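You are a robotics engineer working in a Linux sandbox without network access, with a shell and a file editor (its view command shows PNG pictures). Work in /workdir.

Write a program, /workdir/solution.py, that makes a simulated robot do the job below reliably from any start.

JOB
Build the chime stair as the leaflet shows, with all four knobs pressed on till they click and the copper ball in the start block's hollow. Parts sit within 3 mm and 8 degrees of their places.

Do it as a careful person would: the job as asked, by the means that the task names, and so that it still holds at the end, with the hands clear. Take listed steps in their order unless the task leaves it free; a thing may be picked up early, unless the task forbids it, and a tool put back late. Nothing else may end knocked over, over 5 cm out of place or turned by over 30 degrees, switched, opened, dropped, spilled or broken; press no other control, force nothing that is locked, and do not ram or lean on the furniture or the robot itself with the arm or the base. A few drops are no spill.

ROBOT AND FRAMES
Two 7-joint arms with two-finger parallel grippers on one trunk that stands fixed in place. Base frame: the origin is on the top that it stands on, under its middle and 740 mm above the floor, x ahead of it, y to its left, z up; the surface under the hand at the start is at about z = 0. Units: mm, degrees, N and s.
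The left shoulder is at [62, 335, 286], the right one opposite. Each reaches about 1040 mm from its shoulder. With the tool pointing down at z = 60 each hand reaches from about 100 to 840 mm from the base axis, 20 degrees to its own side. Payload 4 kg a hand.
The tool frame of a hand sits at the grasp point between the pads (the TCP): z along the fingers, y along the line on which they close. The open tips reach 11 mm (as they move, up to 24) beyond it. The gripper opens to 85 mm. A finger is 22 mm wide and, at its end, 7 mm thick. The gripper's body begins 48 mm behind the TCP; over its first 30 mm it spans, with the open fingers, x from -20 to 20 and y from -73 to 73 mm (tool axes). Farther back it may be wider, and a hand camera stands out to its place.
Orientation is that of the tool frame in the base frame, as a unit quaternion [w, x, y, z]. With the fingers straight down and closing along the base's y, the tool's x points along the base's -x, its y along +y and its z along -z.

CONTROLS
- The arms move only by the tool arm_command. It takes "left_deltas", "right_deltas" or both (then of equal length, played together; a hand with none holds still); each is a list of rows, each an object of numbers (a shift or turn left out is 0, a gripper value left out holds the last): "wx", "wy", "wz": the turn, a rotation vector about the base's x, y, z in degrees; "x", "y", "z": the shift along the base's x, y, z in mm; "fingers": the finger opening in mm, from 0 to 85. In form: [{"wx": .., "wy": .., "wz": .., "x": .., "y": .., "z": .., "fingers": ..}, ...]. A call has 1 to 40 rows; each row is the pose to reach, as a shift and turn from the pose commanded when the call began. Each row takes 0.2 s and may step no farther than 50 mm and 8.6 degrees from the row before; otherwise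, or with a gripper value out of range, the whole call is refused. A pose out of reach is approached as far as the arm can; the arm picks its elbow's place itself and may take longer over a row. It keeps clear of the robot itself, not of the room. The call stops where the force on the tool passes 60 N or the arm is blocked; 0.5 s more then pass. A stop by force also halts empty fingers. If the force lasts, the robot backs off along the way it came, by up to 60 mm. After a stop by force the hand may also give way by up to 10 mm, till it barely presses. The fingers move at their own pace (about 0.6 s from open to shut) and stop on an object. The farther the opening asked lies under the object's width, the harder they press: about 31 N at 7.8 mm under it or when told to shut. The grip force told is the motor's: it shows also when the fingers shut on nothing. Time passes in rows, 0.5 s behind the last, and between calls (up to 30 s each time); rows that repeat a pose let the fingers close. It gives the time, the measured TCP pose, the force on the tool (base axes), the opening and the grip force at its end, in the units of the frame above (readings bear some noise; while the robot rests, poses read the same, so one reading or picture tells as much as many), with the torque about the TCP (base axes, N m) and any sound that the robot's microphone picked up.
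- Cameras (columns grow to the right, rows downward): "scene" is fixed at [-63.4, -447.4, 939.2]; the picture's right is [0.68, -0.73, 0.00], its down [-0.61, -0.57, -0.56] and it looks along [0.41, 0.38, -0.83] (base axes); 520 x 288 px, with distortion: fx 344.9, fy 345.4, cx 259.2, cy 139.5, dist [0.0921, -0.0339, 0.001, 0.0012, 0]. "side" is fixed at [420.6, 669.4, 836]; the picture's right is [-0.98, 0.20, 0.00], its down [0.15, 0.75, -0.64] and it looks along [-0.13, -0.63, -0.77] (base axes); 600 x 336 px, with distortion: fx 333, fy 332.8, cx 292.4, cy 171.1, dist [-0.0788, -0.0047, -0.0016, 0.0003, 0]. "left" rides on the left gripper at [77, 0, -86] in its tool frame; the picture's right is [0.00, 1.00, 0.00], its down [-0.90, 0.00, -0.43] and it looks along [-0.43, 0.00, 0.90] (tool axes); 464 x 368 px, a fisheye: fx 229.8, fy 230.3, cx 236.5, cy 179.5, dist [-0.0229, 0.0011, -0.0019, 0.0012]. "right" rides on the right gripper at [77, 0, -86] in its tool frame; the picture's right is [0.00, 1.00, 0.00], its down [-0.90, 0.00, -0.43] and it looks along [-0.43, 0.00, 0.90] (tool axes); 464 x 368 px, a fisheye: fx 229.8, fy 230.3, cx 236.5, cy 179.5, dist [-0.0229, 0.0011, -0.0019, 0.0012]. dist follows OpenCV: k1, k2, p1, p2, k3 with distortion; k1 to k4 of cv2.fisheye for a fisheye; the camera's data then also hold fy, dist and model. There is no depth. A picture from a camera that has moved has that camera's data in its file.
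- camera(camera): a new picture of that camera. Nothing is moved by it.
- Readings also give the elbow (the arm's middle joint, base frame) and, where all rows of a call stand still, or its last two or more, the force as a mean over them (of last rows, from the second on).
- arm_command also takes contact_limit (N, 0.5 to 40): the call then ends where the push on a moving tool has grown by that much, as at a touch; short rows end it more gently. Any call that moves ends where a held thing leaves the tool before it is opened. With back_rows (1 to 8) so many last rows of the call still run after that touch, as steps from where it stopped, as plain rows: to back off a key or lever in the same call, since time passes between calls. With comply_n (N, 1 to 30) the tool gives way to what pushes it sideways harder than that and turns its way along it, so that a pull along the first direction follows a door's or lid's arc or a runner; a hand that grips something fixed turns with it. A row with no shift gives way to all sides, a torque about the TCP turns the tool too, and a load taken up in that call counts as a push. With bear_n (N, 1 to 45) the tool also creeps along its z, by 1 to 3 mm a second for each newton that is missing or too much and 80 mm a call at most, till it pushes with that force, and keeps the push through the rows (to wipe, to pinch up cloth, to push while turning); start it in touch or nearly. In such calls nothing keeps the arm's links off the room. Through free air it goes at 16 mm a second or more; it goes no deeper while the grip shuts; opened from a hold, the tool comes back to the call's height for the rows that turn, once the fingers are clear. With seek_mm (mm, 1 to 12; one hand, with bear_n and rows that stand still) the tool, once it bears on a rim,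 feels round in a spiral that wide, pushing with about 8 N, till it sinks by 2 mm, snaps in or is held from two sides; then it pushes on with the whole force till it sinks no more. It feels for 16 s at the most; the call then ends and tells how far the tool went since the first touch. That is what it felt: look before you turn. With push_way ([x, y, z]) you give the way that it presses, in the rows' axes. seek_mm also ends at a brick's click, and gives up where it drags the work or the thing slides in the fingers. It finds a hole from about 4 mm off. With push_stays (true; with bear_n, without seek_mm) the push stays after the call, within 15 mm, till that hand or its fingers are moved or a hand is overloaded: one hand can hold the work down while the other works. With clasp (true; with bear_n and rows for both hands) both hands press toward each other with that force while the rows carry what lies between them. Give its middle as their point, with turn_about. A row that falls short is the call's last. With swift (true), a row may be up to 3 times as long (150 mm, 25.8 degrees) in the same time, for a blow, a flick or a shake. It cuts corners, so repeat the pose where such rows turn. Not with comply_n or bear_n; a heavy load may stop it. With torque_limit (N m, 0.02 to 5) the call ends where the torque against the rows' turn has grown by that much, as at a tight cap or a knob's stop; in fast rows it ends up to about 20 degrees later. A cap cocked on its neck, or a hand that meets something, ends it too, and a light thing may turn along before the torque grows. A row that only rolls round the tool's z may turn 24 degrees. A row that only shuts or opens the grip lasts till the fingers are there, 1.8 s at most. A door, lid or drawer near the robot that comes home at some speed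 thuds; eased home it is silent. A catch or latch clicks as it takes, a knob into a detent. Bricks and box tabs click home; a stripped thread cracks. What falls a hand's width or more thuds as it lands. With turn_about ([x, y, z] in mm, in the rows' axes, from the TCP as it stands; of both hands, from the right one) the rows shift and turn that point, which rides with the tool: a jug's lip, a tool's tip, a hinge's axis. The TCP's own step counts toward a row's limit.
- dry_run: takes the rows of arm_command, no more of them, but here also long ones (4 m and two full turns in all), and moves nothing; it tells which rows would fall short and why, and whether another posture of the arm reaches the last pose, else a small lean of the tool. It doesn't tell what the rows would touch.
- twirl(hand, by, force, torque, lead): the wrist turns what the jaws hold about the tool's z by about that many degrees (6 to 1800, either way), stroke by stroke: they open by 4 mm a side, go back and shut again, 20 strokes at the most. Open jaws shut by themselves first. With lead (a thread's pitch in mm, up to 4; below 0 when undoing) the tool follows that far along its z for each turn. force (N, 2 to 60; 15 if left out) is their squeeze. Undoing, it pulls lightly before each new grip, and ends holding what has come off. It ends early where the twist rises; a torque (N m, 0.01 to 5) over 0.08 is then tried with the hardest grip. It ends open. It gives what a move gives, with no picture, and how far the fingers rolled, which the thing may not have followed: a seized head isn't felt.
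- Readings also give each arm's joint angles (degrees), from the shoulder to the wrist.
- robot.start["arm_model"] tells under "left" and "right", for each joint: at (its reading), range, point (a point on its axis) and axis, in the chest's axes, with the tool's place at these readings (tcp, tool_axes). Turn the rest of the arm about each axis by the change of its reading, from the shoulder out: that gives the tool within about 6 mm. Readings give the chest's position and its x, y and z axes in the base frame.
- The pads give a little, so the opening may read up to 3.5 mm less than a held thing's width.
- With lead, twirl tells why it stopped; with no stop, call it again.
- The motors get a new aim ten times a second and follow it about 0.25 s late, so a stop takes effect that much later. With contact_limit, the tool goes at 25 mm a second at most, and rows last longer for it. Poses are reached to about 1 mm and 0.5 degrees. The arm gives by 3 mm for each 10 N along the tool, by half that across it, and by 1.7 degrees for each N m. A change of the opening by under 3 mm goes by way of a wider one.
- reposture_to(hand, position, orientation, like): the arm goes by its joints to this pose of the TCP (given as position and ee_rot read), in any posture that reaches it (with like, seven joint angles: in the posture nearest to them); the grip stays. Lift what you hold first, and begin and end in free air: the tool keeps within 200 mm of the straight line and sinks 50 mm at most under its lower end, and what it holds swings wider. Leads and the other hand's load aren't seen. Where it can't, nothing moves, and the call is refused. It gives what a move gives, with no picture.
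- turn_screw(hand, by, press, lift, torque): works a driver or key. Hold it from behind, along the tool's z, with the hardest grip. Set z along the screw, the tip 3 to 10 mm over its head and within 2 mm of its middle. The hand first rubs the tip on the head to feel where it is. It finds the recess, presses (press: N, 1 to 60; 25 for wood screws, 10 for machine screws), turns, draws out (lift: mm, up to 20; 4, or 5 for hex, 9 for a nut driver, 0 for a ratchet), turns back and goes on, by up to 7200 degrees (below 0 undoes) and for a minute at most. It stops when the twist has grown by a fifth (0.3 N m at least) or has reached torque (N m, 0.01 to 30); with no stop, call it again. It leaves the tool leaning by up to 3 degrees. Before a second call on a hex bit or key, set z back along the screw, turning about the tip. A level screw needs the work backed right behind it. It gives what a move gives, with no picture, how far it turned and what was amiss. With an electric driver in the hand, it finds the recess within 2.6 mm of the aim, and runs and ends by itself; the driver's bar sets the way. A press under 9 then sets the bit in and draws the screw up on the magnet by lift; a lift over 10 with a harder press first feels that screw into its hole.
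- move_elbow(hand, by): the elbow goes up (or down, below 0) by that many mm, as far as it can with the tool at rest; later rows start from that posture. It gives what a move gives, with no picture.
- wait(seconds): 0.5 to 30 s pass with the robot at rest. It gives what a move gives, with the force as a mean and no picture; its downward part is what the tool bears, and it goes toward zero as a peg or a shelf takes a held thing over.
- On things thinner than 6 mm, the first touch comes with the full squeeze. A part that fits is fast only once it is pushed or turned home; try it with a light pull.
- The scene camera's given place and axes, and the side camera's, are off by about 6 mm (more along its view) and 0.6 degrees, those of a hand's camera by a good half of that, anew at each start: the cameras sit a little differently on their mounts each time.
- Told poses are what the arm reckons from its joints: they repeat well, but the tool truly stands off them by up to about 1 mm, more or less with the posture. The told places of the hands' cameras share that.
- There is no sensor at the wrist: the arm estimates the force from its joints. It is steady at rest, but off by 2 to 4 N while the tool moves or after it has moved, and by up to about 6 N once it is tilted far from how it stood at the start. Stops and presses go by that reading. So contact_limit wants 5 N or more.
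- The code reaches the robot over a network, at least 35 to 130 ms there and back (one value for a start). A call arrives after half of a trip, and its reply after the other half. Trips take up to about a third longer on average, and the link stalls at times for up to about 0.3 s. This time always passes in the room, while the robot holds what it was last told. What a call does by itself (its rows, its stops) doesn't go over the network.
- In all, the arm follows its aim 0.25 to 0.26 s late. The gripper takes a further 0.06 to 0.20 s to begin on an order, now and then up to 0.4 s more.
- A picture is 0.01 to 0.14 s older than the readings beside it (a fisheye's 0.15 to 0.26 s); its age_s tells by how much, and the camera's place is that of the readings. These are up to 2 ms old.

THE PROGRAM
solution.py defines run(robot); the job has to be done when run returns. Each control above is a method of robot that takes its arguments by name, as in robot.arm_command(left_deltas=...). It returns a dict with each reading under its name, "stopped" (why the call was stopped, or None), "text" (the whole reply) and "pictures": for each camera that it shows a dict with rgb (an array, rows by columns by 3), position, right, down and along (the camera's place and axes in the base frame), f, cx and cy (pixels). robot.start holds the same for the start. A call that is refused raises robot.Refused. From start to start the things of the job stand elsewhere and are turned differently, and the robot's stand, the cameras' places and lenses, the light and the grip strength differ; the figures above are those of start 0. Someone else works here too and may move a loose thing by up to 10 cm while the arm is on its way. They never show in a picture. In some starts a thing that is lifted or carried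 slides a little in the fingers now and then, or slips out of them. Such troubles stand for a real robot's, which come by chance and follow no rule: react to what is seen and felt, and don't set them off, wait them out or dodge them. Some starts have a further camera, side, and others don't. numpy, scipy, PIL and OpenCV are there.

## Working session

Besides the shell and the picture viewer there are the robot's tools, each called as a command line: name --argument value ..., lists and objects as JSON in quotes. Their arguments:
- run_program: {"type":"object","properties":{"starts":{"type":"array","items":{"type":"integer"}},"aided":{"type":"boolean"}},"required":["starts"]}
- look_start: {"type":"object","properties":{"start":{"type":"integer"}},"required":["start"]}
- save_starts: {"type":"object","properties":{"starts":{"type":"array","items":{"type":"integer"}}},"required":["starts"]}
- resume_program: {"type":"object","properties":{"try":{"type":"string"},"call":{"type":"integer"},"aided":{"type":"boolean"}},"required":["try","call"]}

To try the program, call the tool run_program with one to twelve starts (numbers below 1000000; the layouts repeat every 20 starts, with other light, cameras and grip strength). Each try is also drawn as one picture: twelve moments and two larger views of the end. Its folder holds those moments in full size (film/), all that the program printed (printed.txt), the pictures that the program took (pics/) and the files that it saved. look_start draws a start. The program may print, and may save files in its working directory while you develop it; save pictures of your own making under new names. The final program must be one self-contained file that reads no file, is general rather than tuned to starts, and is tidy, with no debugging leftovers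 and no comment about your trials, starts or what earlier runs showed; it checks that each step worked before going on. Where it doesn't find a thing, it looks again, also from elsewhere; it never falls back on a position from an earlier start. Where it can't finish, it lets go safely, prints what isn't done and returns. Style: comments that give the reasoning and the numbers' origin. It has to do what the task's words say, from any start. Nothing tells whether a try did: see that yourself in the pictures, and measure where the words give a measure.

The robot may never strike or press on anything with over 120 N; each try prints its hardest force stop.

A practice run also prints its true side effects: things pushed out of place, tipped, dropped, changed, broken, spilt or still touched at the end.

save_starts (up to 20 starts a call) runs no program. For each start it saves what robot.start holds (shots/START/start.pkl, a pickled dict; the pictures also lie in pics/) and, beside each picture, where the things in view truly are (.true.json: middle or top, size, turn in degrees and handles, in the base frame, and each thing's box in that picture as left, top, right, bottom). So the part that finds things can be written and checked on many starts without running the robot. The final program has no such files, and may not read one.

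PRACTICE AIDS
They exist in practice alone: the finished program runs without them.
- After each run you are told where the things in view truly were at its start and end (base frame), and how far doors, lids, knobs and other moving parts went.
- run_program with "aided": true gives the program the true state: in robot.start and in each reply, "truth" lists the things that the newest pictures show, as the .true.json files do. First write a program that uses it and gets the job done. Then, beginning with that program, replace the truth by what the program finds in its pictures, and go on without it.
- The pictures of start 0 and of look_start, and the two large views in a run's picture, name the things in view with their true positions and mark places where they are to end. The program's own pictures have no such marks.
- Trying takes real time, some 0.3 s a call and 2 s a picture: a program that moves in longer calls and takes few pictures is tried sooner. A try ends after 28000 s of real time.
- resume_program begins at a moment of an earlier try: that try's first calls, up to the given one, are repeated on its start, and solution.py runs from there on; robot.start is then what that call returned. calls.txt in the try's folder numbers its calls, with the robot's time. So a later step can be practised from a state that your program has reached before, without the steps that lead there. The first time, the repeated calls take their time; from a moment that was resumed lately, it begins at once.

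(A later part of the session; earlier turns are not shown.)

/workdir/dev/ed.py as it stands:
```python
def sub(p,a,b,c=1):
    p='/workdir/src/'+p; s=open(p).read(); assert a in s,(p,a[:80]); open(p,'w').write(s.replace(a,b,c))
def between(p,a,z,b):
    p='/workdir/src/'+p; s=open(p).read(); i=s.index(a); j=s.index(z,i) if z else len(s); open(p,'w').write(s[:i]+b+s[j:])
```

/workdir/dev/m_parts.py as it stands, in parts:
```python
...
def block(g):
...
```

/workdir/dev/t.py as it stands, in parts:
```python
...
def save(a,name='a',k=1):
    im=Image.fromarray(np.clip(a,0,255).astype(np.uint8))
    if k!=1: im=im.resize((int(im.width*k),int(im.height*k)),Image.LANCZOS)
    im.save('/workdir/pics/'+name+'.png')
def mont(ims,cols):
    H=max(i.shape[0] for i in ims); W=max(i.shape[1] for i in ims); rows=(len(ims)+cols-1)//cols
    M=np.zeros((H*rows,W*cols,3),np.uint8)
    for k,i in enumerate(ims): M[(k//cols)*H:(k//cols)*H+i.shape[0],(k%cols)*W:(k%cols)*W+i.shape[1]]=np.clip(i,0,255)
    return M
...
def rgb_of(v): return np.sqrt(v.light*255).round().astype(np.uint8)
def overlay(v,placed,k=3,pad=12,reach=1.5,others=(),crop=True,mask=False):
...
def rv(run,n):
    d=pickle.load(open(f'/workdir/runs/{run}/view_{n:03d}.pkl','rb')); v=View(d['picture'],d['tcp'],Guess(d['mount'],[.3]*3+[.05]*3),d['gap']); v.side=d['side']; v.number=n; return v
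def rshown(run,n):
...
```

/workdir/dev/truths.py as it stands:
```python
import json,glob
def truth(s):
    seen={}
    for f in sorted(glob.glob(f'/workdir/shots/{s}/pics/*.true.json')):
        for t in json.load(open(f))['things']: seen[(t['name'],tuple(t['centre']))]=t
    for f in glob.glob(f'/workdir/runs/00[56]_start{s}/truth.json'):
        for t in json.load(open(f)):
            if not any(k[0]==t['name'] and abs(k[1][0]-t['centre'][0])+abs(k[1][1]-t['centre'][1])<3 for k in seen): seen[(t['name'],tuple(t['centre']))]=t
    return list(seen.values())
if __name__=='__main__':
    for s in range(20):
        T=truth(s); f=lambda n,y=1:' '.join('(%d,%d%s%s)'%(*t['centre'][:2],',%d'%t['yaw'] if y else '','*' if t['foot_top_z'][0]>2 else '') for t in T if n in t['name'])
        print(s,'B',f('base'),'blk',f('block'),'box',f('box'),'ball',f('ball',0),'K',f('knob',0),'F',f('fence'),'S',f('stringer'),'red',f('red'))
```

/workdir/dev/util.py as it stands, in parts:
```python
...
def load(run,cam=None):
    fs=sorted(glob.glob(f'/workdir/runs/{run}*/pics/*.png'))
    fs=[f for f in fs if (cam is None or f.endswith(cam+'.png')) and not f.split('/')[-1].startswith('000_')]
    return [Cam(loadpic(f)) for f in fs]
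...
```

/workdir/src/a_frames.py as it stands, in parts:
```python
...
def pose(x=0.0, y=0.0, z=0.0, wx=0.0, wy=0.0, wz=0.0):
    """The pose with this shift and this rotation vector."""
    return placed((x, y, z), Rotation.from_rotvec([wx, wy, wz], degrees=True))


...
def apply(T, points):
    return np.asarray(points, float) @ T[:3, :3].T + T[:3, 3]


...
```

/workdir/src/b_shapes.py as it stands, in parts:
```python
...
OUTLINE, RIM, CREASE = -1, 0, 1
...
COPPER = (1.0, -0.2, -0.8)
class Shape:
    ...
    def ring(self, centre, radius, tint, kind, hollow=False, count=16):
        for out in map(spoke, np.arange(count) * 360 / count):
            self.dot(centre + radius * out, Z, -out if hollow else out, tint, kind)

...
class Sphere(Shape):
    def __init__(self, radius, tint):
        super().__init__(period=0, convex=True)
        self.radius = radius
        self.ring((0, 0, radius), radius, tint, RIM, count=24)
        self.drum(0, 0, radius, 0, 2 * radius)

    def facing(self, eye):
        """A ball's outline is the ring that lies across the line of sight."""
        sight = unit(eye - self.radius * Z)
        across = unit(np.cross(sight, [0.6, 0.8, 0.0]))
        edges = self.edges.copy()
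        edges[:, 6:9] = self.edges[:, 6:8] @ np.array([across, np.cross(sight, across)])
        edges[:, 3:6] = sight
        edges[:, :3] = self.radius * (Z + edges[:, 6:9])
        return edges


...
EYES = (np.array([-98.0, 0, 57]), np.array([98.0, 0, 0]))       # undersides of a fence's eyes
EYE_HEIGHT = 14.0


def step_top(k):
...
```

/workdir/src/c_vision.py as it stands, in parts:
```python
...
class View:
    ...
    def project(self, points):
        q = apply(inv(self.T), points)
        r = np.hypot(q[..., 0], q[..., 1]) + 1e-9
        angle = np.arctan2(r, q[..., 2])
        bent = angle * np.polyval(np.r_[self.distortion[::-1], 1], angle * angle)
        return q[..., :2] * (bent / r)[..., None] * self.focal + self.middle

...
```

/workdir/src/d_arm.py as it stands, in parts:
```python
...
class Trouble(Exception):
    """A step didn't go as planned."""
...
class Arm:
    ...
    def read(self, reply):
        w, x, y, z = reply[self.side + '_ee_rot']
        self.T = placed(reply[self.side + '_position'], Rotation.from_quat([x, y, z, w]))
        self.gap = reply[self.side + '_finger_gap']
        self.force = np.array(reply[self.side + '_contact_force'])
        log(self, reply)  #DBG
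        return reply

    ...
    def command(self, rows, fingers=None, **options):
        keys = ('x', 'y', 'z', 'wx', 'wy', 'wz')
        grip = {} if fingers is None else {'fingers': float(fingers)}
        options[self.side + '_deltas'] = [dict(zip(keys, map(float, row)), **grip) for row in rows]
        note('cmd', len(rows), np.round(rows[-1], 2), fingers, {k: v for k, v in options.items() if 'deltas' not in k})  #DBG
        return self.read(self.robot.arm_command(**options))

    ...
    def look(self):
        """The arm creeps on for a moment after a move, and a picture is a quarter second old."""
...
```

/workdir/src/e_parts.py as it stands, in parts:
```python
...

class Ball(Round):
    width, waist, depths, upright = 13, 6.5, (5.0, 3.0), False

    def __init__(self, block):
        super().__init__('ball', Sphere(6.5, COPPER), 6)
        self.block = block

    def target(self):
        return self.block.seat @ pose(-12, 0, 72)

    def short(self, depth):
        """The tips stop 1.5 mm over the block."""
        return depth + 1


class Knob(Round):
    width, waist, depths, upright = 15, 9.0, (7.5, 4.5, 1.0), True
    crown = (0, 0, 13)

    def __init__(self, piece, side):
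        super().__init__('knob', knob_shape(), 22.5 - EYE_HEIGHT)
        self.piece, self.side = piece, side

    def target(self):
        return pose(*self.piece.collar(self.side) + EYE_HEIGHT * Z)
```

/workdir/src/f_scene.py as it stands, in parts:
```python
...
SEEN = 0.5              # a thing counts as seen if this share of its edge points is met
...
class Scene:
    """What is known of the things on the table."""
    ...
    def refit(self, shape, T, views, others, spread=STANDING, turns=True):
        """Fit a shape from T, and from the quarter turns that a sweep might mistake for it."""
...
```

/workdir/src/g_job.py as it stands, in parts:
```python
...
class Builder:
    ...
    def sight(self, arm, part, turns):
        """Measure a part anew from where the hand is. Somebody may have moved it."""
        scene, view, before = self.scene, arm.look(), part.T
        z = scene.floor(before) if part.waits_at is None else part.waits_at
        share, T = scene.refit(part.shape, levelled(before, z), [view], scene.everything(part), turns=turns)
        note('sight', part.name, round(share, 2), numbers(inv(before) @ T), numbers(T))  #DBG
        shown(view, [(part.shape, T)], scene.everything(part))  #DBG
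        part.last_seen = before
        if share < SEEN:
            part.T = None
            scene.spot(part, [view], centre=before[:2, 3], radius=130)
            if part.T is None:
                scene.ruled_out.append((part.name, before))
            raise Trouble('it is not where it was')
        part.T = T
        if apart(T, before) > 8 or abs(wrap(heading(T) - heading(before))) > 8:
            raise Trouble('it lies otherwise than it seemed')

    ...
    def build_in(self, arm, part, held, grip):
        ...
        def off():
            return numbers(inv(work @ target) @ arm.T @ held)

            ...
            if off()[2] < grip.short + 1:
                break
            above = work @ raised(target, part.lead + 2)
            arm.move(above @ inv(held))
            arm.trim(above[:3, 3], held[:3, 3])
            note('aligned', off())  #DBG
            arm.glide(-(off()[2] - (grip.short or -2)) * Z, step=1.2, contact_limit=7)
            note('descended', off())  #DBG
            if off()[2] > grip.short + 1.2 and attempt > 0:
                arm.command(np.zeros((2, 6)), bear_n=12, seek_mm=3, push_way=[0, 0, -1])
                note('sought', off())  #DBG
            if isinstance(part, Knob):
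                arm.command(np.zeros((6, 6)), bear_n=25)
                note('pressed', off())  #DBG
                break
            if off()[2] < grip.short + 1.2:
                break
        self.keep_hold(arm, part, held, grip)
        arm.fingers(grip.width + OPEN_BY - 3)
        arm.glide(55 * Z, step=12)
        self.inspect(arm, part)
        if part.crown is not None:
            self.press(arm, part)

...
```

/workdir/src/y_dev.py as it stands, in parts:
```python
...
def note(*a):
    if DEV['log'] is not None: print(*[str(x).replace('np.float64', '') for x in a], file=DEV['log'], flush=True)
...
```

```bash
cd /workdir && cat dev/build.py dev/ed.py dev/lg.py dev/brief.py dev/t.py; ls runs; ls runs/008_start6 | head -80
```

```text
import sys,glob,re
args=dict(a.split('=') for a in sys.argv[1:] if '=' in a); final='final' in sys.argv
src=''.join(open(f).read() for f in sorted(glob.glob('/workdir/src/[a-x]_*.py')))
if final: src=''.join(l for l in src.splitlines(True) if '#DBG' not in l)
else:
    cfg={}
    if 'until' in args: cfg['until']=int(args['until'])
    if 'state' in args: cfg['state']=open(args['state'],'rb').read()
    src+=open('/workdir/src/y_dev.py').read()+'CONFIG = %r\n'%cfg
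    if 'extra' in args: src+=open(args['extra']).read()
compile(src,'s','exec'); open('/workdir/solution.py','w').write(src); print(len(src.splitlines()),'lines')
def sub(p,a,b,c=1):
    p='/workdir/src/'+p; s=open(p).read(); assert a in s,(p,a[:80]); open(p,'w').write(s.replace(a,b,c))
def between(p,a,z,b):
    p='/workdir/src/'+p; s=open(p).read(); i=s.index(a); j=s.index(z,i) if z else len(s); open(p,'w').write(s[:i]+b+s[j:])
import sys,re
f=sys.argv[1]; f=f if '/' in f else '/workdir/runs/%s/log.txt'%f
a=int(sys.argv[2]) if len(sys.argv)>2 else 0; b=int(sys.argv[3]) if len(sys.argv)>3 else a; mode=sys.argv[4] if len(sys.argv)>4 else 's'
k=-1
for l in open(f):
    l=l.rstrip()
    if l.startswith('====='): k=int(l.split()[1])
    if not a<=k<=b: continue
    l=re.sub(r' +',' ',l).replace('[ ','[').replace(' ]',']').replace('stopped in row','row').replace('the force on the tool changed by as much as was asked','LIMIT')
    if mode=='s' and (l.startswith(('cmd',' view','swing')) or l.startswith(' #') and 'STOP' not in l and len(l.split(']')[-1])<3): continue
    if mode=='m': l=re.sub(r'q \[.*?\]','',l)
    print(l[:int(sys.argv[5]) if len(sys.argv)>5 else 230])
import sys,re
def n(s): return [float(x) for x in s.split()]
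for run in sys.argv[1:]:
    out=''
    for l in open(f'/workdir/runs/{run}/log.txt'):
        B=[x for x in re.findall(r'\[([-\d. e]+)\]',l)]; w=l.split()
        if l.startswith('====='): out+='\n'+w[1]+' '+w[2][:6]
        elif l.startswith('plan'): out+=' '+('L' if ' left ' in l else 'R')+('' if l.strip().endswith('None') else '(detour)')
        elif l.startswith('sight'): out+=' s'+re.search(r' (\d\.\d+|0) ',l)[1][1:]
        elif l.startswith('line_up'):
            ld=n(B[1]); out+=' u%s/%s'%(w[1][1:],w[2][1:])+('<SLID %.1f,%.1f,%.1f r%.1f>'%(*ld[:3],ld[4]) if max(abs(x) for x in ld[:3])>1.3 or abs(ld[4])>1.5 else '')
        elif l.startswith('descended'): o=n(B[0]); out+=' D%.1f'%o[2]
        elif l.startswith(('sought','pressed')): o=n(B[0]); out+=' %s%.1f'%(w[0][:4].upper(),o[2])
        elif l.startswith('felt'): out+=' F%.1f'%n(B[0])[2]
        elif l.startswith('inspect'): out+=' i'+re.search(r' (\d\.\d+|0) ',l)[1][1:]+'z%.0f'%n(B[0])[2]
        elif l.startswith('TROUBLE'): out+=' !'+l[8:].strip()[-34:]+'!'
        elif 'left the tool' in l: out+=' <LEFT TOOL>'
        if re.search('click|thud|crack',l): out+=' <'+re.search('click|thud|crack',l)[0]+'>'
    print(run,re.sub(r'( i\S+) i\S+',r'\1',out))
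import sys,glob,json,time,pickle; sys.path.insert(0,'/workdir/dev')
for f in sorted(glob.glob('/workdir/src/[a-y]_*.py')): exec(compile(open(f).read(),f,'exec'))
CONFIG={}
from PIL import Image
from truths import truth
np.set_printoptions(suppress=True,linewidth=180,precision=2)
def loadpic(f):
    d=json.load(open(f[:-4]+'.json')); d['rgb']=np.array(Image.open(f).convert('RGB')); return d
def save(a,name='a',k=1):
    im=Image.fromarray(np.clip(a,0,255).astype(np.uint8))
    if k!=1: im=im.resize((int(im.width*k),int(im.height*k)),Image.LANCZOS)
    im.save('/workdir/pics/'+name+'.png')
def mont(ims,cols):
    H=max(i.shape[0] for i in ims); W=max(i.shape[1] for i in ims); rows=(len(ims)+cols-1)//cols
    M=np.zeros((H*rows,W*cols,3),np.uint8)
    for k,i in enumerate(ims): M[(k//cols)*H:(k//cols)*H+i.shape[0],(k%cols)*W:(k%cols)*W+i.shape[1]]=np.clip(i,0,255)
    return M
def toolpose(rep,side):
    q=rep[side+'_ee_rot']; T=np.eye(4); T[:3,:3]=Rotation.from_quat([*q[1:],q[0]]).as_matrix(); T[:3,3]=rep[side+'_position']; return T
def views(run,mounts=None,gap=85):
    import re,os
    fs=[f for f in sorted(glob.glob(f'/workdir/runs/{run}/pics/*.png')) if not f.split('/')[-1].startswith('000_') and f.endswith(('left.png','right.png'))]
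    mounts=mounts or {s:Guess(np.eye(4),[4]*3+[.5]*3) for s in ('left','right')}; out=[]; P=[]
    if run[:3] in ('005','006'):
        num=lambda t:np.array([float(x) for x in t.split()])
        for l in open(f'/workdir/runs/{run}/log.txt'):
            m=re.match(r'(.) (post|to \[(.*?)\]) err \[(.*?)\]',l)
            if m: P.append((num(m[3]) if m[3] else np.array([370,230 if m[1]=='l' else -230,260]))+num(m[4]))
        P=[P[k] for k in [0,1,2,3,4,5,6,8,10,11,12,13,15]]
    for i,f in enumerate(fs):
        p=loadpic(f); s=f.split('_')[-1][:-4]; A=np.array([p['right'],p['down'],p['along']]).T
        v=View(p,P[i] if P else p['position']-A@CAMERA[:3,:3].T@CAMERA[:3,3],mounts[s],gap); v.side=s; v.file=f; out.append(v)
    return out
def calviews(s):
    cal=pickle.load(open('/workdir/dev/cal.pkl','rb'))[s]
    return views(SURVEY[s] if s else '003_start0',{k:Guess(cal[i],[.3]*3+[.05]*3) for i,k in enumerate(('left','right'))}),cal
def rgb_of(v): return np.sqrt(v.light*255).round().astype(np.uint8)
def overlay(v,placed,k=3,pad=12,reach=1.5,others=(),crop=True,mask=False):
    pts=[]
    for i,(sh,T) in enumerate(placed):
        P,n,o,w=v.find_edges(sh,T,Solids([*others,*placed[:i],*placed[i+1:]]),reach); pts+=list(zip(v.project(P),o,w))
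    uv=np.array([p[0] for p in pts]).reshape(-1,2)
    lo,hi=(np.clip(uv.min(0)-pad,0,[463,367]).astype(int),np.clip(uv.max(0)+pad,0,[464,368]).astype(int)) if crop and len(uv) else (np.array([0,0]),np.array([464,368]))
    im=rgb_of(v)
    if mask: im[(cv2.morphologyEx(v.free,cv2.MORPH_GRADIENT,np.ones((2,2),np.uint8))>0)]=(255,255,0)
    if k<0: k=-k/max(hi-lo)
    im=cv2.resize(im[lo[1]:hi[1],lo[0]:hi[0]],None,fx=k,fy=k,interpolation=cv2.INTER_CUBIC)
    for p,o,w in pts: cv2.circle(im,tuple(np.round((p-lo+.5)*k-.5).astype(int).tolist()),1,(0,0,255) if w<.25 else (0,255,255) if abs(o)<.7 else (255,0,0),-1)
    return im
def grid(v,T,u0,u1,v0,v1,k=6,tick=10):
    u,w=np.meshgrid(np.arange(u0,u1,1/k),np.arange(v1,v0,-1/k)); im=v.sample(rgb_of(v),v.project(apply(T,np.dstack([u,w,0*u]))),cv2.INTER_CUBIC); ov=im.copy()
    for a in range(int(np.ceil(u0/tick))*tick,int(u1)+1,tick): cv2.line(ov,(int((a-u0)*k),0),(int((a-u0)*k),9999),(0,255,255)); cv2.putText(im,str(a),(int((a-u0)*k)+1,10),0,.35,(255,0,0))
    for a in range(int(np.ceil(v0/tick))*tick,int(v1)+1,tick): cv2.line(ov,(0,int((v1-a)*k)),(9999,int((v1-a)*k)),(0,255,255)); cv2.putText(im,str(a),(1,int((v1-a)*k)-2),0,.35,(255,0,0))
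    return (im*.8+ov*.2).astype(np.uint8)
SURVEY={int(r.split('start')[1]):r.split('/')[-1] for r in glob.glob('/workdir/runs/00[56]_*')}
def rv(run,n):
    d=pickle.load(open(f'/workdir/runs/{run}/view_{n:03d}.pkl','rb')); v=View(d['picture'],d['tcp'],Guess(d['mount'],[.3]*3+[.05]*3),d['gap']); v.side=d['side']; v.number=n; return v
def rshown(run,n):
    d=pickle.load(open(f'/workdir/runs/{run}/shown_{n:03d}.pkl','rb')); out=[]
    for key in ('placed','others'):
        L=[]
        for e,so,r,c,T in d[key]:
            s=Sphere(r,COPPER) if r else Shape(convex=c); s.solids=so
            if e is not None: s.edges=e
            L.append((s,T))
        out.append(L)
    return out
def show(run,ns,cols=2,k=1.4,crop=False,raw=False):
    import os; ims=[]
    for n in ns:
        v=rv(run,n)
        if not raw and os.path.exists(f'/workdir/runs/{run}/shown_{n:03d}.pkl'):
            P,O=rshown(run,n); im=overlay(v,P,k=k,others=O,crop=crop)
        else: im=cv2.resize(rgb_of(v),None,fx=abs(k) if k>0 else 1,fy=abs(k) if k>0 else 1,interpolation=cv2.INTER_CUBIC)
        cv2.putText(im,str(n),(4,16),0,.6,(255,0,255),2); ims.append(im)
    save(mont(ims,cols))
002_start0
003_start0
004_start0
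005_start1
005_start2
005_start3
005_start4
006_start10
006_start13
006_start16
006_start17
006_start18
006_start19
006_start5
006_start7
006_start8
006_start9
007_start0
007_start10
007_start4
007_start8
008_start1
008_start3
008_start6
008_start9
calls.txt
film
film.png
log.txt
pics
printed.txt
shown_011.pkl
shown_012.pkl
shown_013.pkl
shown_014.pkl
shown_015.pkl
shown_016.pkl
shown_017.pkl
shown_018.pkl
shown_019.pkl
shown_020.pkl
shown_021.pkl
shown_022.pkl
shown_023.pkl
shown_024.pkl
shown_025.pkl
shown_026.pkl
shown_027.pkl
shown_028.pkl
shown_029.pkl
shown_030.pkl
shown_031.pkl
shown_032.pkl
shown_033.pkl
shown_034.pkl
shown_035.pkl
shown_036.pkl
shown_037.pkl
shown_038.pkl
shown_039.pkl
shown_040.pkl
shown_041.pkl
shown_042.pkl
shown_043.pkl
shown_044.pkl
shown_045.pkl
shown_046.pkl
shown_047.pkl
shown_048.pkl
shown_049.pkl
shown_050.pkl
shown_051.pkl
shown_052.pkl
shown_053.pkl
shown_054.pkl
shown_055.pkl
shown_056.pkl
shown_057.pkl
shown_058.pkl
shown_059.pkl
shown_060.pkl
shown_061.pkl
shown_062.pkl
shown_063.pkl
shown_064.pkl
shown_065.pkl
shown_066.pkl
solution.py
state_00.pkl
state_01.pkl
state_02.pkl
state_03.pkl
state_04.pkl
state_05.pkl
state_06.pkl
state_07.pkl
state_08.pkl
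state_09.pkl
state_10.pkl
view_001.pkl
view_002.pkl
view_003.pkl
view_004.pkl
view_005.pkl
view_006.pkl
```

View /workdir/start0/pics/000_scene.png

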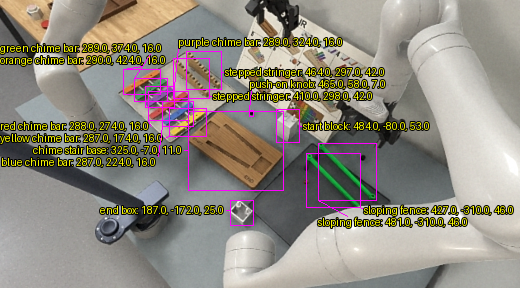

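```bash
cd /workdir && ls -la pics | head -40; python3 dev/brief.py 008_start6 008_start9; python3 dev/lg.py 008_start6 8 10 s | cut -c1-260
```

```text
total 29040
drwxr-xr-x 2 agent agent    4096 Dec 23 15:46 .
drwxr-xr-x 8 agent agent    4096 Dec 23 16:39 ..
-rw-r--r-- 1 agent agent 1382977 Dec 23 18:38 a.png
-rw-r--r-- 1 agent agent  709687 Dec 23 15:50 b.png
-rw-r--r-- 1 agent agent 2408843 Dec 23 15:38 l1.png
-rw-r--r-- 1 agent agent 2380543 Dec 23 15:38 l2.png
-rw-r--r-- 1 agent agent 1104060 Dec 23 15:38 l3.png
-rw-r--r-- 1 agent agent 3041283 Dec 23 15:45 m.png
-rw-r--r-- 1 agent agent 2463723 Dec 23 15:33 m_scene0.png
-rw-r--r-- 1 agent agent 1767378 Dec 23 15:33 m_scene12.png
-rw-r--r-- 1 agent agent 3407265 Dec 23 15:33 m_side0.png
-rw-r--r-- 1 agent agent 2214600 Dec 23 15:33 m_side12.png
-rw-r--r-- 1 agent agent 2000921 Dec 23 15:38 p1.png
-rw-r--r-- 1 agent agent 1515141 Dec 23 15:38 p2.png
-rw-r--r-- 1 agent agent 1270945 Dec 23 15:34 z_left.png
-rw-r--r-- 1 agent agent 1221052 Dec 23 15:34 z_right.png
-rw-r--r-- 1 agent agent 1222578 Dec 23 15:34 z_scene.png
-rw-r--r-- 1 agent agent 1581692 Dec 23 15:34 z_side.png
008_start6 
0 string L s.86 s.89 u.93/.53<SLID 0.4,0.2,3.8 r-0.4> u.93/.74 D0.0 i.78z0
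1 string L s.85 s.86 u.86/.58 u.86/.78 D-0.2 i.78z0
2 purple R s.83 s.82 u.78/.68 u.73/.78 D6.8 i.85z-1 F0.2
3 blue R s.88 s.85 u.75/.72 u.72/.72 D5.8 i.84z-1 F-0.0
4 green L s.83 s.85 u.71/.73 u.7/.79 D5.5 i.86z-1 F-0.0
5 yellow R s.89 s.87 u.67/.82 u.69/.82 D-1.1 i.87z-0 F0.2
6 orange L s.86 s.85 u.72/.68 u.8/.82 D-0.5 i.88z-1 F-0.3
7 red R s.9 s.88 u.84/.76 u.78/.78 D5.6 i.88z-0 F0.3
8 start R s.69 s.67 u.74/.58 u.68/.64 D1.5 u.76/.64 D5.2 SOUG0.8 i.72z1
9 end R s.7 s.68 u.82/.54 u.81/.6 D1.8 u.81/.63 D1.5 SOUG1.3 u.66/.68 D1.5 SOUG1.4 u.72/.68 i.65z-0
10 ball R s.62 s.31 !ball it not where it was! !ball it was not found! !ball it was not found! !ball it was not found!
008_start9 
0 string L s.82 s.82 u.94/.36 u.92/.64 D0.6 i.71z-0
1 string L s.8 s.81 u.73/.48 u.74/.67 D0.1 i.71z0
2 purple L s.83 s.88 u.71/.77 u.69/.77 D5.8 i.84z-1
3 blue R s.88 s.83 u.63/.78 u.6/.79 D5.3 i.86z-1 F-0.8
4 green L s.89 s.85 u.61/.66 u.58/.79 D6.0 i.86z-1 F-0.3
5 yellow R s.89 s.88 u.65/.78<SLID -2.2,0.3,0.2 r-0.9> u.65/.82 D6.0 i.87z-1 F-0.6
6 orange L s.15 !orange bar it not where it was! L s.89 s.89 !ange bar the fingers met something! L s.89 s.87 u.75/.65 u.8/.82 D6.3 i.88z-1 F-0.3
7 red L s.88 s.89 u.78/.64 u.82/.74<SLID -0.8,-0.1,1.4 r-0.7> D5.8 i.82z-1 F-0.5
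8 start R s.68 s.7 u.68/.73 u.62/.66 D0.5 i.63z1
9 end R s.77 s.78 u.54/.69 u.5/.67 D-0.1 i.7z0
10 ball L s.59 s.31 !ball it not where it was! !ball it was not found! !ball it was not found! !ball it was not found!
===== 8 start block call 292 t 540.5
plan start block right 0.2 [-0. -0. 74.81 0. 180. 0.] (180, 0) None
sight start block 0.69 [0.09 0.27 -0.11 0.02 0.02 0.2] [142.3 42.77 0.27 0.06 0.03 -108.64]
sight start block 0.67 [0.15 -0.08 0.14 -0.01 -0.1 -0.19] [142.17 42.65 0.41 -0.04 -0.03 -108.82]
line_up 0.74 0.58 work [0.06 -0.32 -0.36 0.04 -0.01 -0.16] load [0.26 0.23 -0.09 0.04 -0.15 -0.01] off [0.45 -0.55 36.28 -0.3 -0.13 0.14]
line_up 0.68 0.64 work [-0.04 -0. -0.48 0. -0.05 -0.04] load [0.07 -0.01 -0.05 0. -0.07 0.01] off [-0.05 -0.13 12.62 -0.27 -0.17 0.16]
aligned [-0.03 0.16 7.32 0.35 0.09 0.15]
 #316 t575/935 r [342.7 51.9 92.] F [1. -0.5 0.3] gap 49.9 q [54 37 0 98 0 45 40] STOP row 9 (right hand): LIMIT; the
descended [0.28 0.03 1.52 0.18 -0.07 0.15]
line_up 0.76 0.64 work [-0.2 -0.15 -0.13 0. -0.03 0.07] load [0.01 0. -0.08 0.01 -0.02 -0.01] off [0.42 0.4 1.21 0.24 -0.05 0.05]
aligned [-0.2 0.66 8.21 0.26 -0.02 0.09]
 #324 t583/947 r [343. 51.9 96.] F [1.7 -1.6 0.9] gap 49.9 q [54 36 0 98 1 46 40] STOP row 7 (right hand): LIMIT; the
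descended [0.5 0.61 5.21 0.17 -0.1 0.09]
sought [0.33 0.39 0.82 0.35 0.38 1.71]
inspect start block 0.72 [0.25 -0.03 1.21 0.3 -0.07 0.42] work [-0.13 0.57 0.11 -0.13 -0.05 0.12]
inspect start block 0.69 [0.67 -0.27 0.11 0.07 0.01 0.24] work [-0.13 0.57 0.11 -0.13 -0.05 0.12]
===== 9 end box call 329 t 604.8
plan end box right 0.9 [0. 0. 29.81 180. 0. 0.] (0, 0) None
sight end box 0.7 [-1.3 -0.18 -0.35 -0.06 0.1 0.22] [537.05 -328.61 -0.06 -0. -0.02 -61.95]
sight end box 0.68 [-0.26 -0.11 0.14 0.02 -0.07 0.03] [536.84 -328.43 0.09 -0.03 -0.09 -61.93]
line_up 0.82 0.54 work [0.93 -0.68 -0.93 -0.02 0.04 0.] load [0.18 0.07 -0.58 -0. -0.21 -0.01] off [-0.87 1.65 36.86 0.38 0.15 -0.3]
line_up 0.81 0.6 work [0.04 -0.42 -0.74 -0. 0.05 -0.] load [0.11 0.05 -0.15 -0.03 -0.07 0.02] off [0.28 0.11 12.25 -0.12 0.43 0.22]
aligned [-0.15 0.1 7.75 -0.04 -0.3 -0.3]
 #354 t644/1032 r [356.9 -159.4 46.1] F [1.6 -2.1 2.9] gap 49.9 q [31 31 1 126 -1 23 -115] STOP row 9 (right hand): LIMIT; the
descended [-0.57 0.47 1.75 0.05 -0.22 -0.3]
line_up 0.81 0.63 work [-0.02 -0.08 -0.21 -0. 0.06 0.11] load [0.27 -0.02 -0.27 -0.02 0.42 0.02] off [-0.16 0.39 1.52 0.08 -0.65 -0.37]
aligned [-0.07 -0.05 8.02 -0.36 -0.07 0.15]
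 #358 t649/1044 r [356.9 -159.7 46.1] F [0.7 -1.3 1.9] gap 49.9 q [29 31 0 126 -1 23 -114] STOP row 9 (right hand): LIMIT; the
descended [-0.15 0.15 1.52 -0.36 -0.07 0.15]
sought [1.94 -0.96 1.32 0.15 0.56 -0.66]
line_up 0.66 0.68 work [2.03 -0.64 -0.16 -0.01 0.05 -0.4] load [-0.03 0.07 0.07 0.01 -0.27 0.04] off [-0.02 0.39 1.17 0.26 0.7 -0.39]
aligned [-0.59 0.57 8.07 -0.13 -0.52 0.51]
 #367 t675/1112 r [355.8 -161.8 46.2] F [-0.8 -2.3 2.5] gap 49.9 q [32 31 3 126 -3 23 -113] STOP row 10 (right hand): LIMIT; the
descended [0.11 0.41 1.47 0.03 -0.53 0.51]
sought [-0.19 -1.48 1.37 0.32 1. -0.06]
line_up 0.72 0.68 work [0.33 -0.89 0.33 -0.02 0.02 -0.3] load [0. -0.03 -0.03 0.01 0.05 -0.01] off [-0.55 0.16 0.86 0.29 0.91 0.33]
inspect end box 0.65 [-0.84 -0.64 -0.4 0.08 0.23 0.3] work [0.19 0.85 0.41 0.02 0.01 0.06]
inspect end box 0.65 [-0.53 -0.66 -0.04 0. -0. 0.3] work [0.19 0.85 0.41 0.02 0.01 0.06]
===== 10 ball call 374 t 697.2
plan ball right 6.0 [14.53 -0.01 28.2 -175.73 0.03 38.96] (5.0, 4, 0) None
sight ball 0.62 [-0.06 0.59 0.54 -0. -0. -0.] [196.65 -349.79 3.89 -0. -0. 0.02]
sight ball 0.31 [-1.24 0.92 0.03 -0. -0. -0.] [195.4 -348.87 3.92 -0. -0. 0.02]
spot ball
find [] next [(0.31)]
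TROUBLE ball it is not where it was
spot ball
find [((0.75), [196.7, -349.8, 4.0], -0.0)] next [(0.0)]
spot ball
find [((0.75), [197.5, -350.0, 4.0], -0.0)] next [(0.0)]
spot ball
find [] next [(0.41)]
spot ball
find [((0.75), [197.7, -348.7, 4.0], -0.0)] next [(0.0)]
spot ball
find [] next [(0.0)]
spot ball
find [] next [(0.0)]
spot ball
find [] next [(0.0)]
spot ball
find [] next [(0.38)]
spot ball
find [] next [(0.3)]
spot ball
find [] next [(0.0)]
spot ball
find [] next [(0.0)]
spot ball
find [] next [(0.28)]
spot ball
find [] next [(0.4)]
TROUBLE ball it was not found
spot ball
find [((0.75), [196.9, -350.0, 4.0], -0.0)] next [(0.0)]
spot ball
find [((0.75), [197.6, -350.1, 4.0], -0.0)] next [(0.0)]
spot ball
find [] next [(0.38)]
spot ball
find [((0.72), [197.6, -348.2, 4.0], 0.0)] next [(0.0)]
spot ball
find [] next [(0.25)]
spot ball
find [] next [(0.0)]
spot ball
find [] next [(0.0)]
spot ball
find [] next [(0.38)]
spot ball
find [] next [(0.33)]
spot ball
find [] next [(0.0)]
spot ball
find [] next [(0.0)]
spot ball
find [] next [(0.33)]
spot ball
find [] next [(0.38)]
TROUBLE ball it was not found
spot ball
find [((0.75), [197.2, -350.0, 4.0], -0.0)] next [(0.0)]
spot ball
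find [((0.75), [197.1, -350.1, 4.0], 0.0)] next [(0.0)]
spot ball
find [((0.69), [196.0, -351.1, 4.0], -0.0)] next [(0.0)]
spot ball
find [((0.72), [197.5, -348.2, 4.0], 0.0)] next [(0.0)]
spot ball
find [] next [(0.2)]
spot ball
find [] next [(0.01)]
spot ball
find [] next [(0.0)]
spot ball
find [] next [(0.38)]
spot ball
find [] next [(0.5)]
spot ball
find [] next [(0.0)]
spot ball
find [] next [(0.2)]
spot ball
find [] next [(0.32)]
spot ball
find [] next [(0.38)]
TROUBLE ball it was not found
END 971.6 1465.7705466747284
```

View /workdir/pics/l1.png

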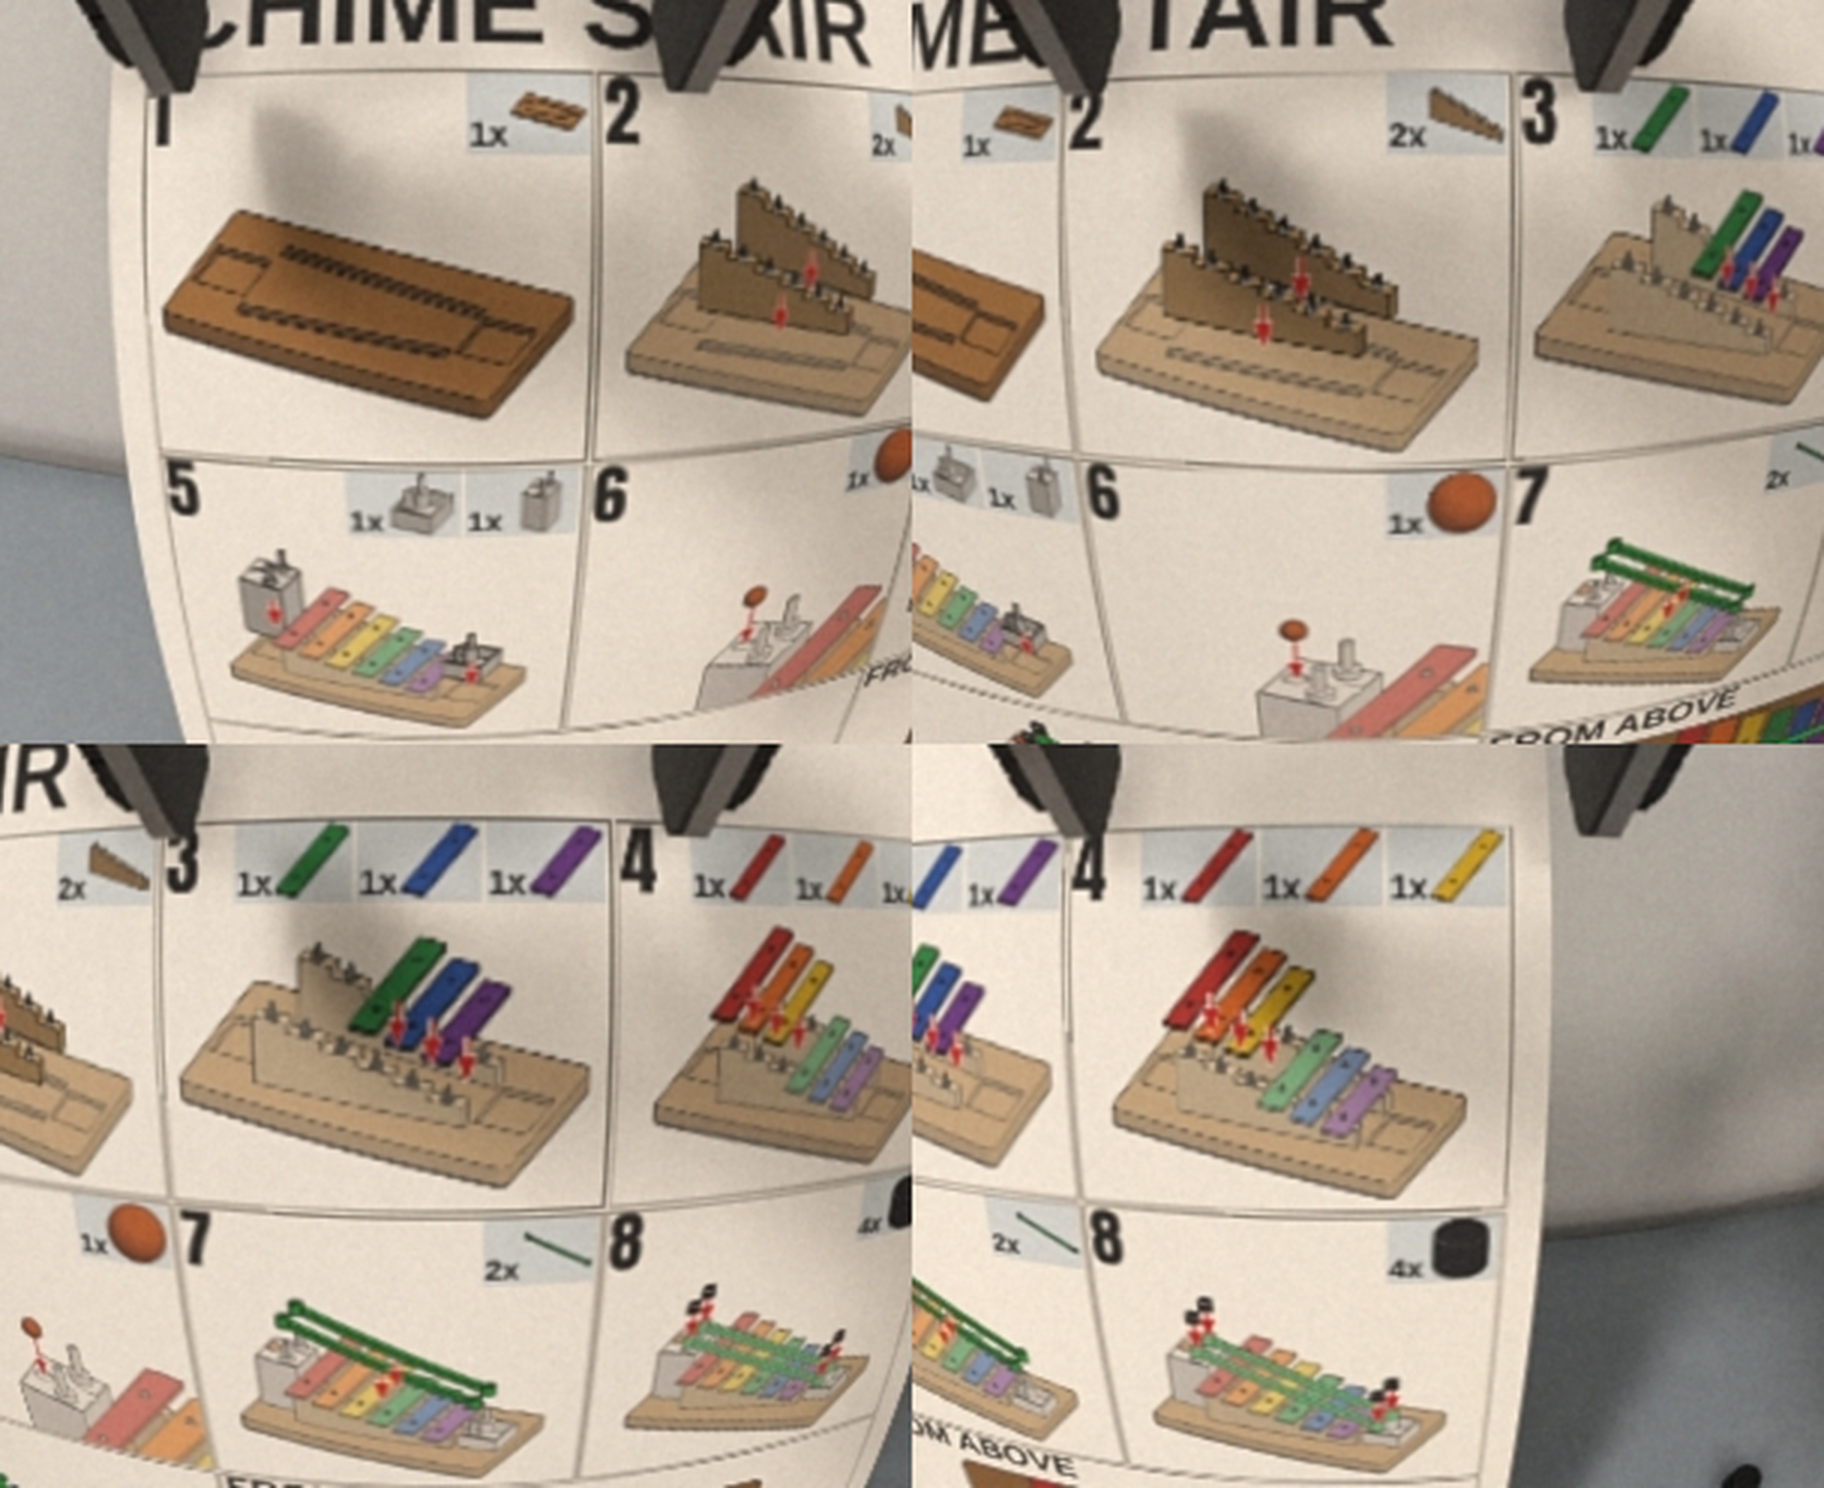

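```bash
cd /workdir && grep -n -A12 "===== 10" runs/008_start6/log.txt | cut -c1-200 | head -30; grep -n "view" runs/008_start9/log.txt | sed -n 66,72p; grep -n "===== 10" runs/008_start9/log.txt; sed -n '/===== 10/,/TROUBLE/p' runs/008_start6/log.txt | grep view;  sed -n '/===== 10/,/TROUBLE/p' runs/008_start9/log.txt | grep view
```

```text
772:===== 10 ball call 374 t 697.2
773-plan ball right 6.0 [  14.53   -0.01   28.2  -175.73    0.03   38.96] (5.0, 4, 0) None
774-cmd 4 [ 0.   0.  61.1  0.   0.   0. ] None {}
775-   #375 t702/1182 r [ 353.5 -165.7  159. ] F [ 0.  -2.2  2.8] gap 60.1 q [  32   16    5  120   -3   45 -111]  
776-cmd 1 [0. 0. 0. 0. 0. 0.] 26 {}
777-   #376 t703/1183 r [ 353.5 -165.7  158.9] F [-0.5 -2.6  2.6] gap 26.0 q [  32   16    5  120   -3   45 -111]  
778-swing [ 211. -350.  162.] 0 [ -4.  13.   0. 130.   2.  61.   3.]
779-   #377 t710/1187 r [ 211.2 -350.   161.8] F [-0.2 -1.9  2.8] gap 26.0 q [ -6  13  -2 130   2  61   2]  
780-cmd 3 [  0.05  -0.38 -41.25   0.11   0.18  -0.02] None {}
781-   #378 t711/1189 r [ 211.3 -351.1  119.8] F [-0.3 -0.3  4. ] gap 26.0 q [ -6  20  -2 134   3  52   2]  
782-   #379 t712/1190 r [ 211.3 -351.1  120. ] F [-0.2 -0.2  4.3] gap 26.0 q [ -6  20  -2 134   3  52   2]  
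783-   view 65
784-sight ball 0.62 [-0.06  0.59  0.54 -0.   -0.   -0.  ] [ 196.65 -349.79    3.89   -0.     -0.      0.02]
821:   view 66
835:   view 67
841:   view 68
847:   view 69
853:   view 70
861:   view 71
869:   view 72
801:===== 10 ball call 390 t 656.2
   view 65
   view 66
   view 65
   view 66
```

```bash
cd /workdir && cat > /tmp/b1.py <<'E'
exec(open('/workdir/dev/t.py').read())
ims=[]
for run in ('008_start6','008_start9'):
    for n in (65,66):
        v=rv(run,n); P,O=rshown(run,n); sh,T=P[0]
        c=v.project(apply(T,[0,0,6.5])).round().astype(int)
        im=rgb_of(v)[max(0,c[1]-25):c[1]+25,c[0]-25:c[0]+25]
        ims.append(cv2.resize(im,None,fx=7,fy=7,interpolation=cv2.INTER_CUBIC))
    for n in (65,66):
        v=rv(run,n); P,O=rshown(run,n)
        ims.append(overlay(v,P,k=-350,others=O))
save(mont(ims,4))
E
python3 /tmp/b1.py
```

```text
(no output)
```

View /workdir/pics/a.png

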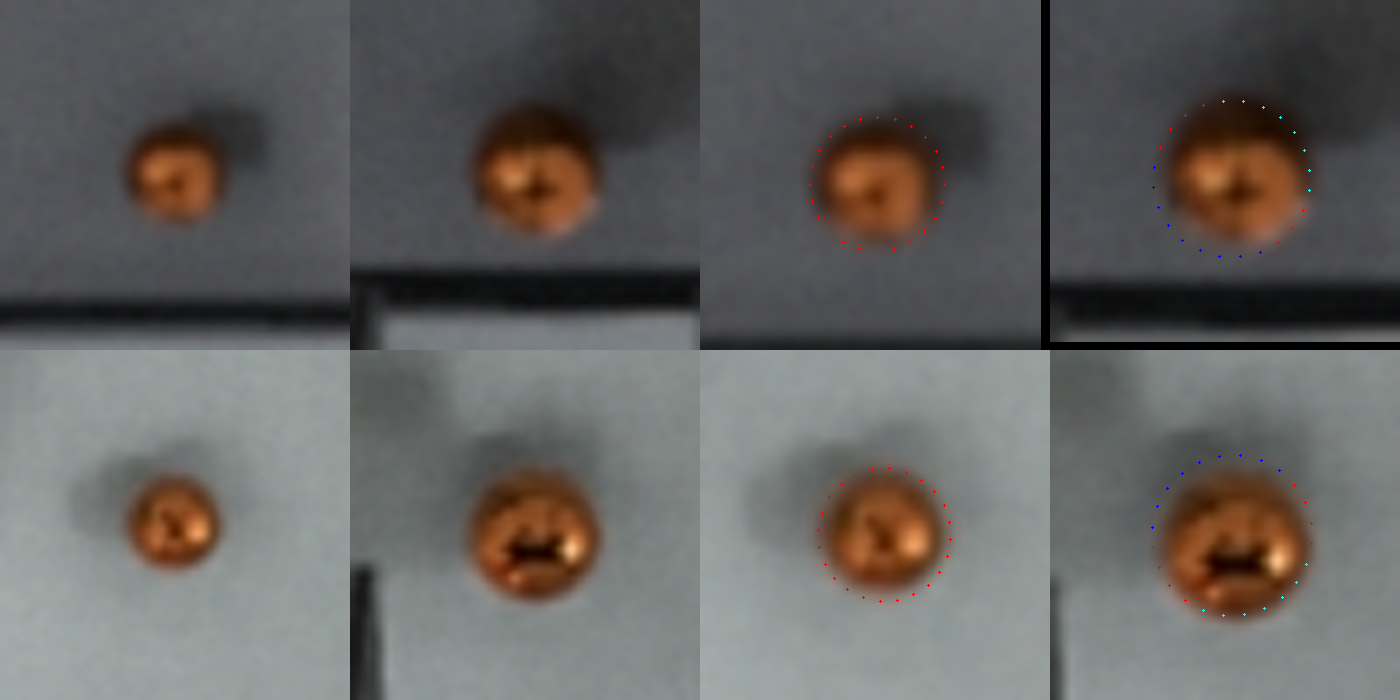

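```bash
cd /workdir && python3 - <<'E'
import glob,json
seen=0
for f in sorted(glob.glob('shots/*/pics/*.true.json'))[:200]:
    d=json.load(open(f)); L=d if isinstance(d,list) else d.get('things',d)
    for t in (L if isinstance(L,list) else L.values()):
        s=json.dumps(t)
        if 'ball' in s or ('knob' in s and seen<6): print(f[6:22],s[:230]); seen+=1
    if seen>14: break
E
```

```text
0/pics/000_left. {"name": "copper ball", "centre": [389.0, -242.0, 10.0], "size": [13.0, 13.0, 13.0], "yaw": 158.0, "tilt": 0, "foot_top_z": [4.0, 17.0], "box": [82, 53, 90, 62]}
0/pics/000_left. {"name": "push-on knob", "centre": [134.0, -411.0, 7.0], "size": [15.0, 15.0, 13.0], "yaw": -176.0, "tilt": 0, "foot_top_z": [0.0, 13.0], "box": [36, -23, 48, -11]}
0/pics/000_left. {"name": "push-on knob", "centre": [465.0, 58.0, 7.0], "size": [15.0, 15.0, 13.0], "yaw": -57.0, "tilt": 0, "foot_top_z": [0.0, 13.0], "box": [238, 75, 248, 84]}
0/pics/000_right {"name": "copper ball", "centre": [389.0, -242.0, 10.0], "size": [13.0, 13.0, 13.0], "yaw": 158.0, "tilt": 0, "foot_top_z": [4.0, 17.0], "box": [281, 87, 290, 95]}
0/pics/000_right {"name": "push-on knob", "centre": [134.0, -411.0, 7.0], "size": [15.0, 15.0, 13.0], "yaw": -176.0, "tilt": 0, "foot_top_z": [0.0, 13.0], "box": [174, -51, 187, -39]}
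0/pics/000_right {"name": "push-on knob", "centre": [465.0, 58.0, 7.0], "size": [15.0, 15.0, 13.0], "yaw": -57.0, "tilt": 0, "foot_top_z": [0.0, 13.0], "box": [411, 142, 419, 150]}
0/pics/000_scene {"name": "copper ball", "centre": [389.0, -242.0, 10.0], "size": [13.0, 13.0, 13.0], "yaw": 158.0, "tilt": 0, "foot_top_z": [4.0, 17.0]}
0/pics/000_side. {"name": "copper ball", "centre": [389.0, -242.0, 10.0], "size": [13.0, 13.0, 13.0], "yaw": 158.0, "tilt": 0, "foot_top_z": [4.0, 17.0]}
1/pics/000_left. {"name": "copper ball", "centre": [339.0, -190.0, 10.0], "size": [13.0, 13.0, 13.0], "yaw": -85.0, "tilt": 0, "foot_top_z": [4.0, 17.0], "box": [86, 70, 94, 79]}
1/pics/000_right {"name": "copper ball", "centre": [339.0, -190.0, 10.0], "size": [13.0, 13.0, 13.0], "yaw": -85.0, "tilt": 0, "foot_top_z": [4.0, 17.0], "box": [366, 44, 374, 52]}
1/pics/000_scene {"name": "copper ball", "centre": [339.0, -190.0, 10.0], "size": [13.0, 13.0, 13.0], "yaw": -85.0, "tilt": 0, "foot_top_z": [4.0, 17.0]}
1/pics/000_side. {"name": "copper ball", "centre": [339.0, -190.0, 10.0], "size": [13.0, 13.0, 13.0], "yaw": -85.0, "tilt": 0, "foot_top_z": [4.0, 17.0]}
10/pics/000_left {"name": "copper ball", "centre": [212.0, 101.0, 6.0], "size": [13.0, 13.0, 13.0], "yaw": 130.0, "tilt": 0, "foot_top_z": [0.0, 13.0], "box": [32, 137, 36, 142]}
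10/pics/000_righ {"name": "copper ball", "centre": [212.0, 101.0, 6.0], "size": [13.0, 13.0, 13.0], "yaw": 130.0, "tilt": 0, "foot_top_z": [0.0, 13.0], "box": [314, -26, 327, -16]}
10/pics/000_scen {"name": "copper ball", "centre": [212.0, 101.0, 6.0], "size": [13.0, 13.0, 13.0], "yaw": 130.0, "tilt": 0, "foot_top_z": [0.0, 13.0]}
```

```bash
cd /workdir && python3 - <<'E'
exec(open('dev/ed.py').read())
sub('b_shapes.py','''        self.ring((0, 0, radius), radius, tint, RIM, count=24)''','''        self.ring((0, 0, radius), radius, tint, RIM, count=24)''')
sub('b_shapes.py','''        """A ball's outline is the ring that lies across the line of sight."""''','''        """A ball's outline is the ring that lies across the line of sight. Its outermost
        0.45 mm mirror the surroundings and so lose their colour."""''')
sub('b_shapes.py','''edges[:, :3] = self.radius * (Z + edges[:, 6:9])''','''edges[:, :3] = self.radius * Z + (self.radius - 0.45) * edges[:, 6:9]''')
between('e_parts.py','class Ball(Round):','class Knob','''class Ball(Round):
    width, waist, depths, upright = 12.7, 6.35, (4.5, 2.5), False

    def __init__(self, block):
        super().__init__('ball', Sphere(self.waist, COPPER), HOLLOW)
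        self.block = block

    def target(self):
        return self.block.seat @ pose(-12, 0, 78 - HOLLOW)

    def short(self, depth):
        """The tips stop 1.2 mm over the block."""
        return max(0, depth - self.waist + HOLLOW + 1.2)


''')
sub('b_shapes.py','EYE_HEIGHT = 14.0\n','EYE_HEIGHT = 14.0\nHOLLOW = 3.0            # depth of the ball\'s hollow\n')
sub('g_job.py','''            if off()[2] > grip.short + 1.2 and attempt > 0:
                arm.command(np.zeros((2, 6)), bear_n=12, seek_mm=3, push_way=[0, 0, -1])
                note('sought', off())  #DBG
''','')
sub('g_job.py','''            if off()[2] < grip.short + 1.2:
                break''','''            if off()[2] < grip.short + max(1.5, part.lead / 3):
                break''')
sub('g_job.py','''        if share < SEEN:
            raise Trouble('the stair is not where it was')''','''        if share < 0.35:
            raise Trouble('the stair is not where it was')''')
sub('g_job.py','''            if isinstance(part, Knob):
                arm.command(np.zeros((6, 6)), bear_n=25)
                note('pressed', off())  #DBG
''','''            if isinstance(part, Knob):
                arm.look()  #DBG
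                arm.command(np.zeros((10, 6)), bear_n=15)
                note('pressed', off())  #DBG
                arm.command(np.zeros((10, 6)), bear_n=25)
                note('pressed', off())  #DBG
                arm.look()  #DBG
''')
E
python3 /tmp/b1.py; cat > /tmp/b2.py <<'E'
exec(open('/workdir/dev/t.py').read())
s=Scene()
for run in ('008_start6','008_start9'):
    for n in (65,66):
        v=rv(run,n); P,O=rshown(run,n); sh,T=P[0]
        sh,T=s.refit(s.ball.shape,T,[v],O); print(run,n,sh,T[:3,3])
E
python3 /tmp/b2.py; python3 dev/build.py state=runs/008_start6/state_10.pkl; sed -n 370,378p runs/008_start6/calls.txt | cut -c1-150
```

```text
008_start6 65 0.75 [ 196.58 -349.85    3.84]
008_start6 66 0.75 [ 196.14 -349.52    3.76]
008_start9 65 0.75 [182.64 -77.29  -0.12]
008_start9 66 0.65625 [182.55 -77.    -0.15]
1582 lines
370 692.7 s camera
371 694.4 s arm_command
372 696.1 s arm_command
373 697.2 s wait
374 697.4 s camera
375 701.9 s arm_command
376 703.1 s arm_command
377 709.6 s reposture_to
378 710.8 s arm_command
```

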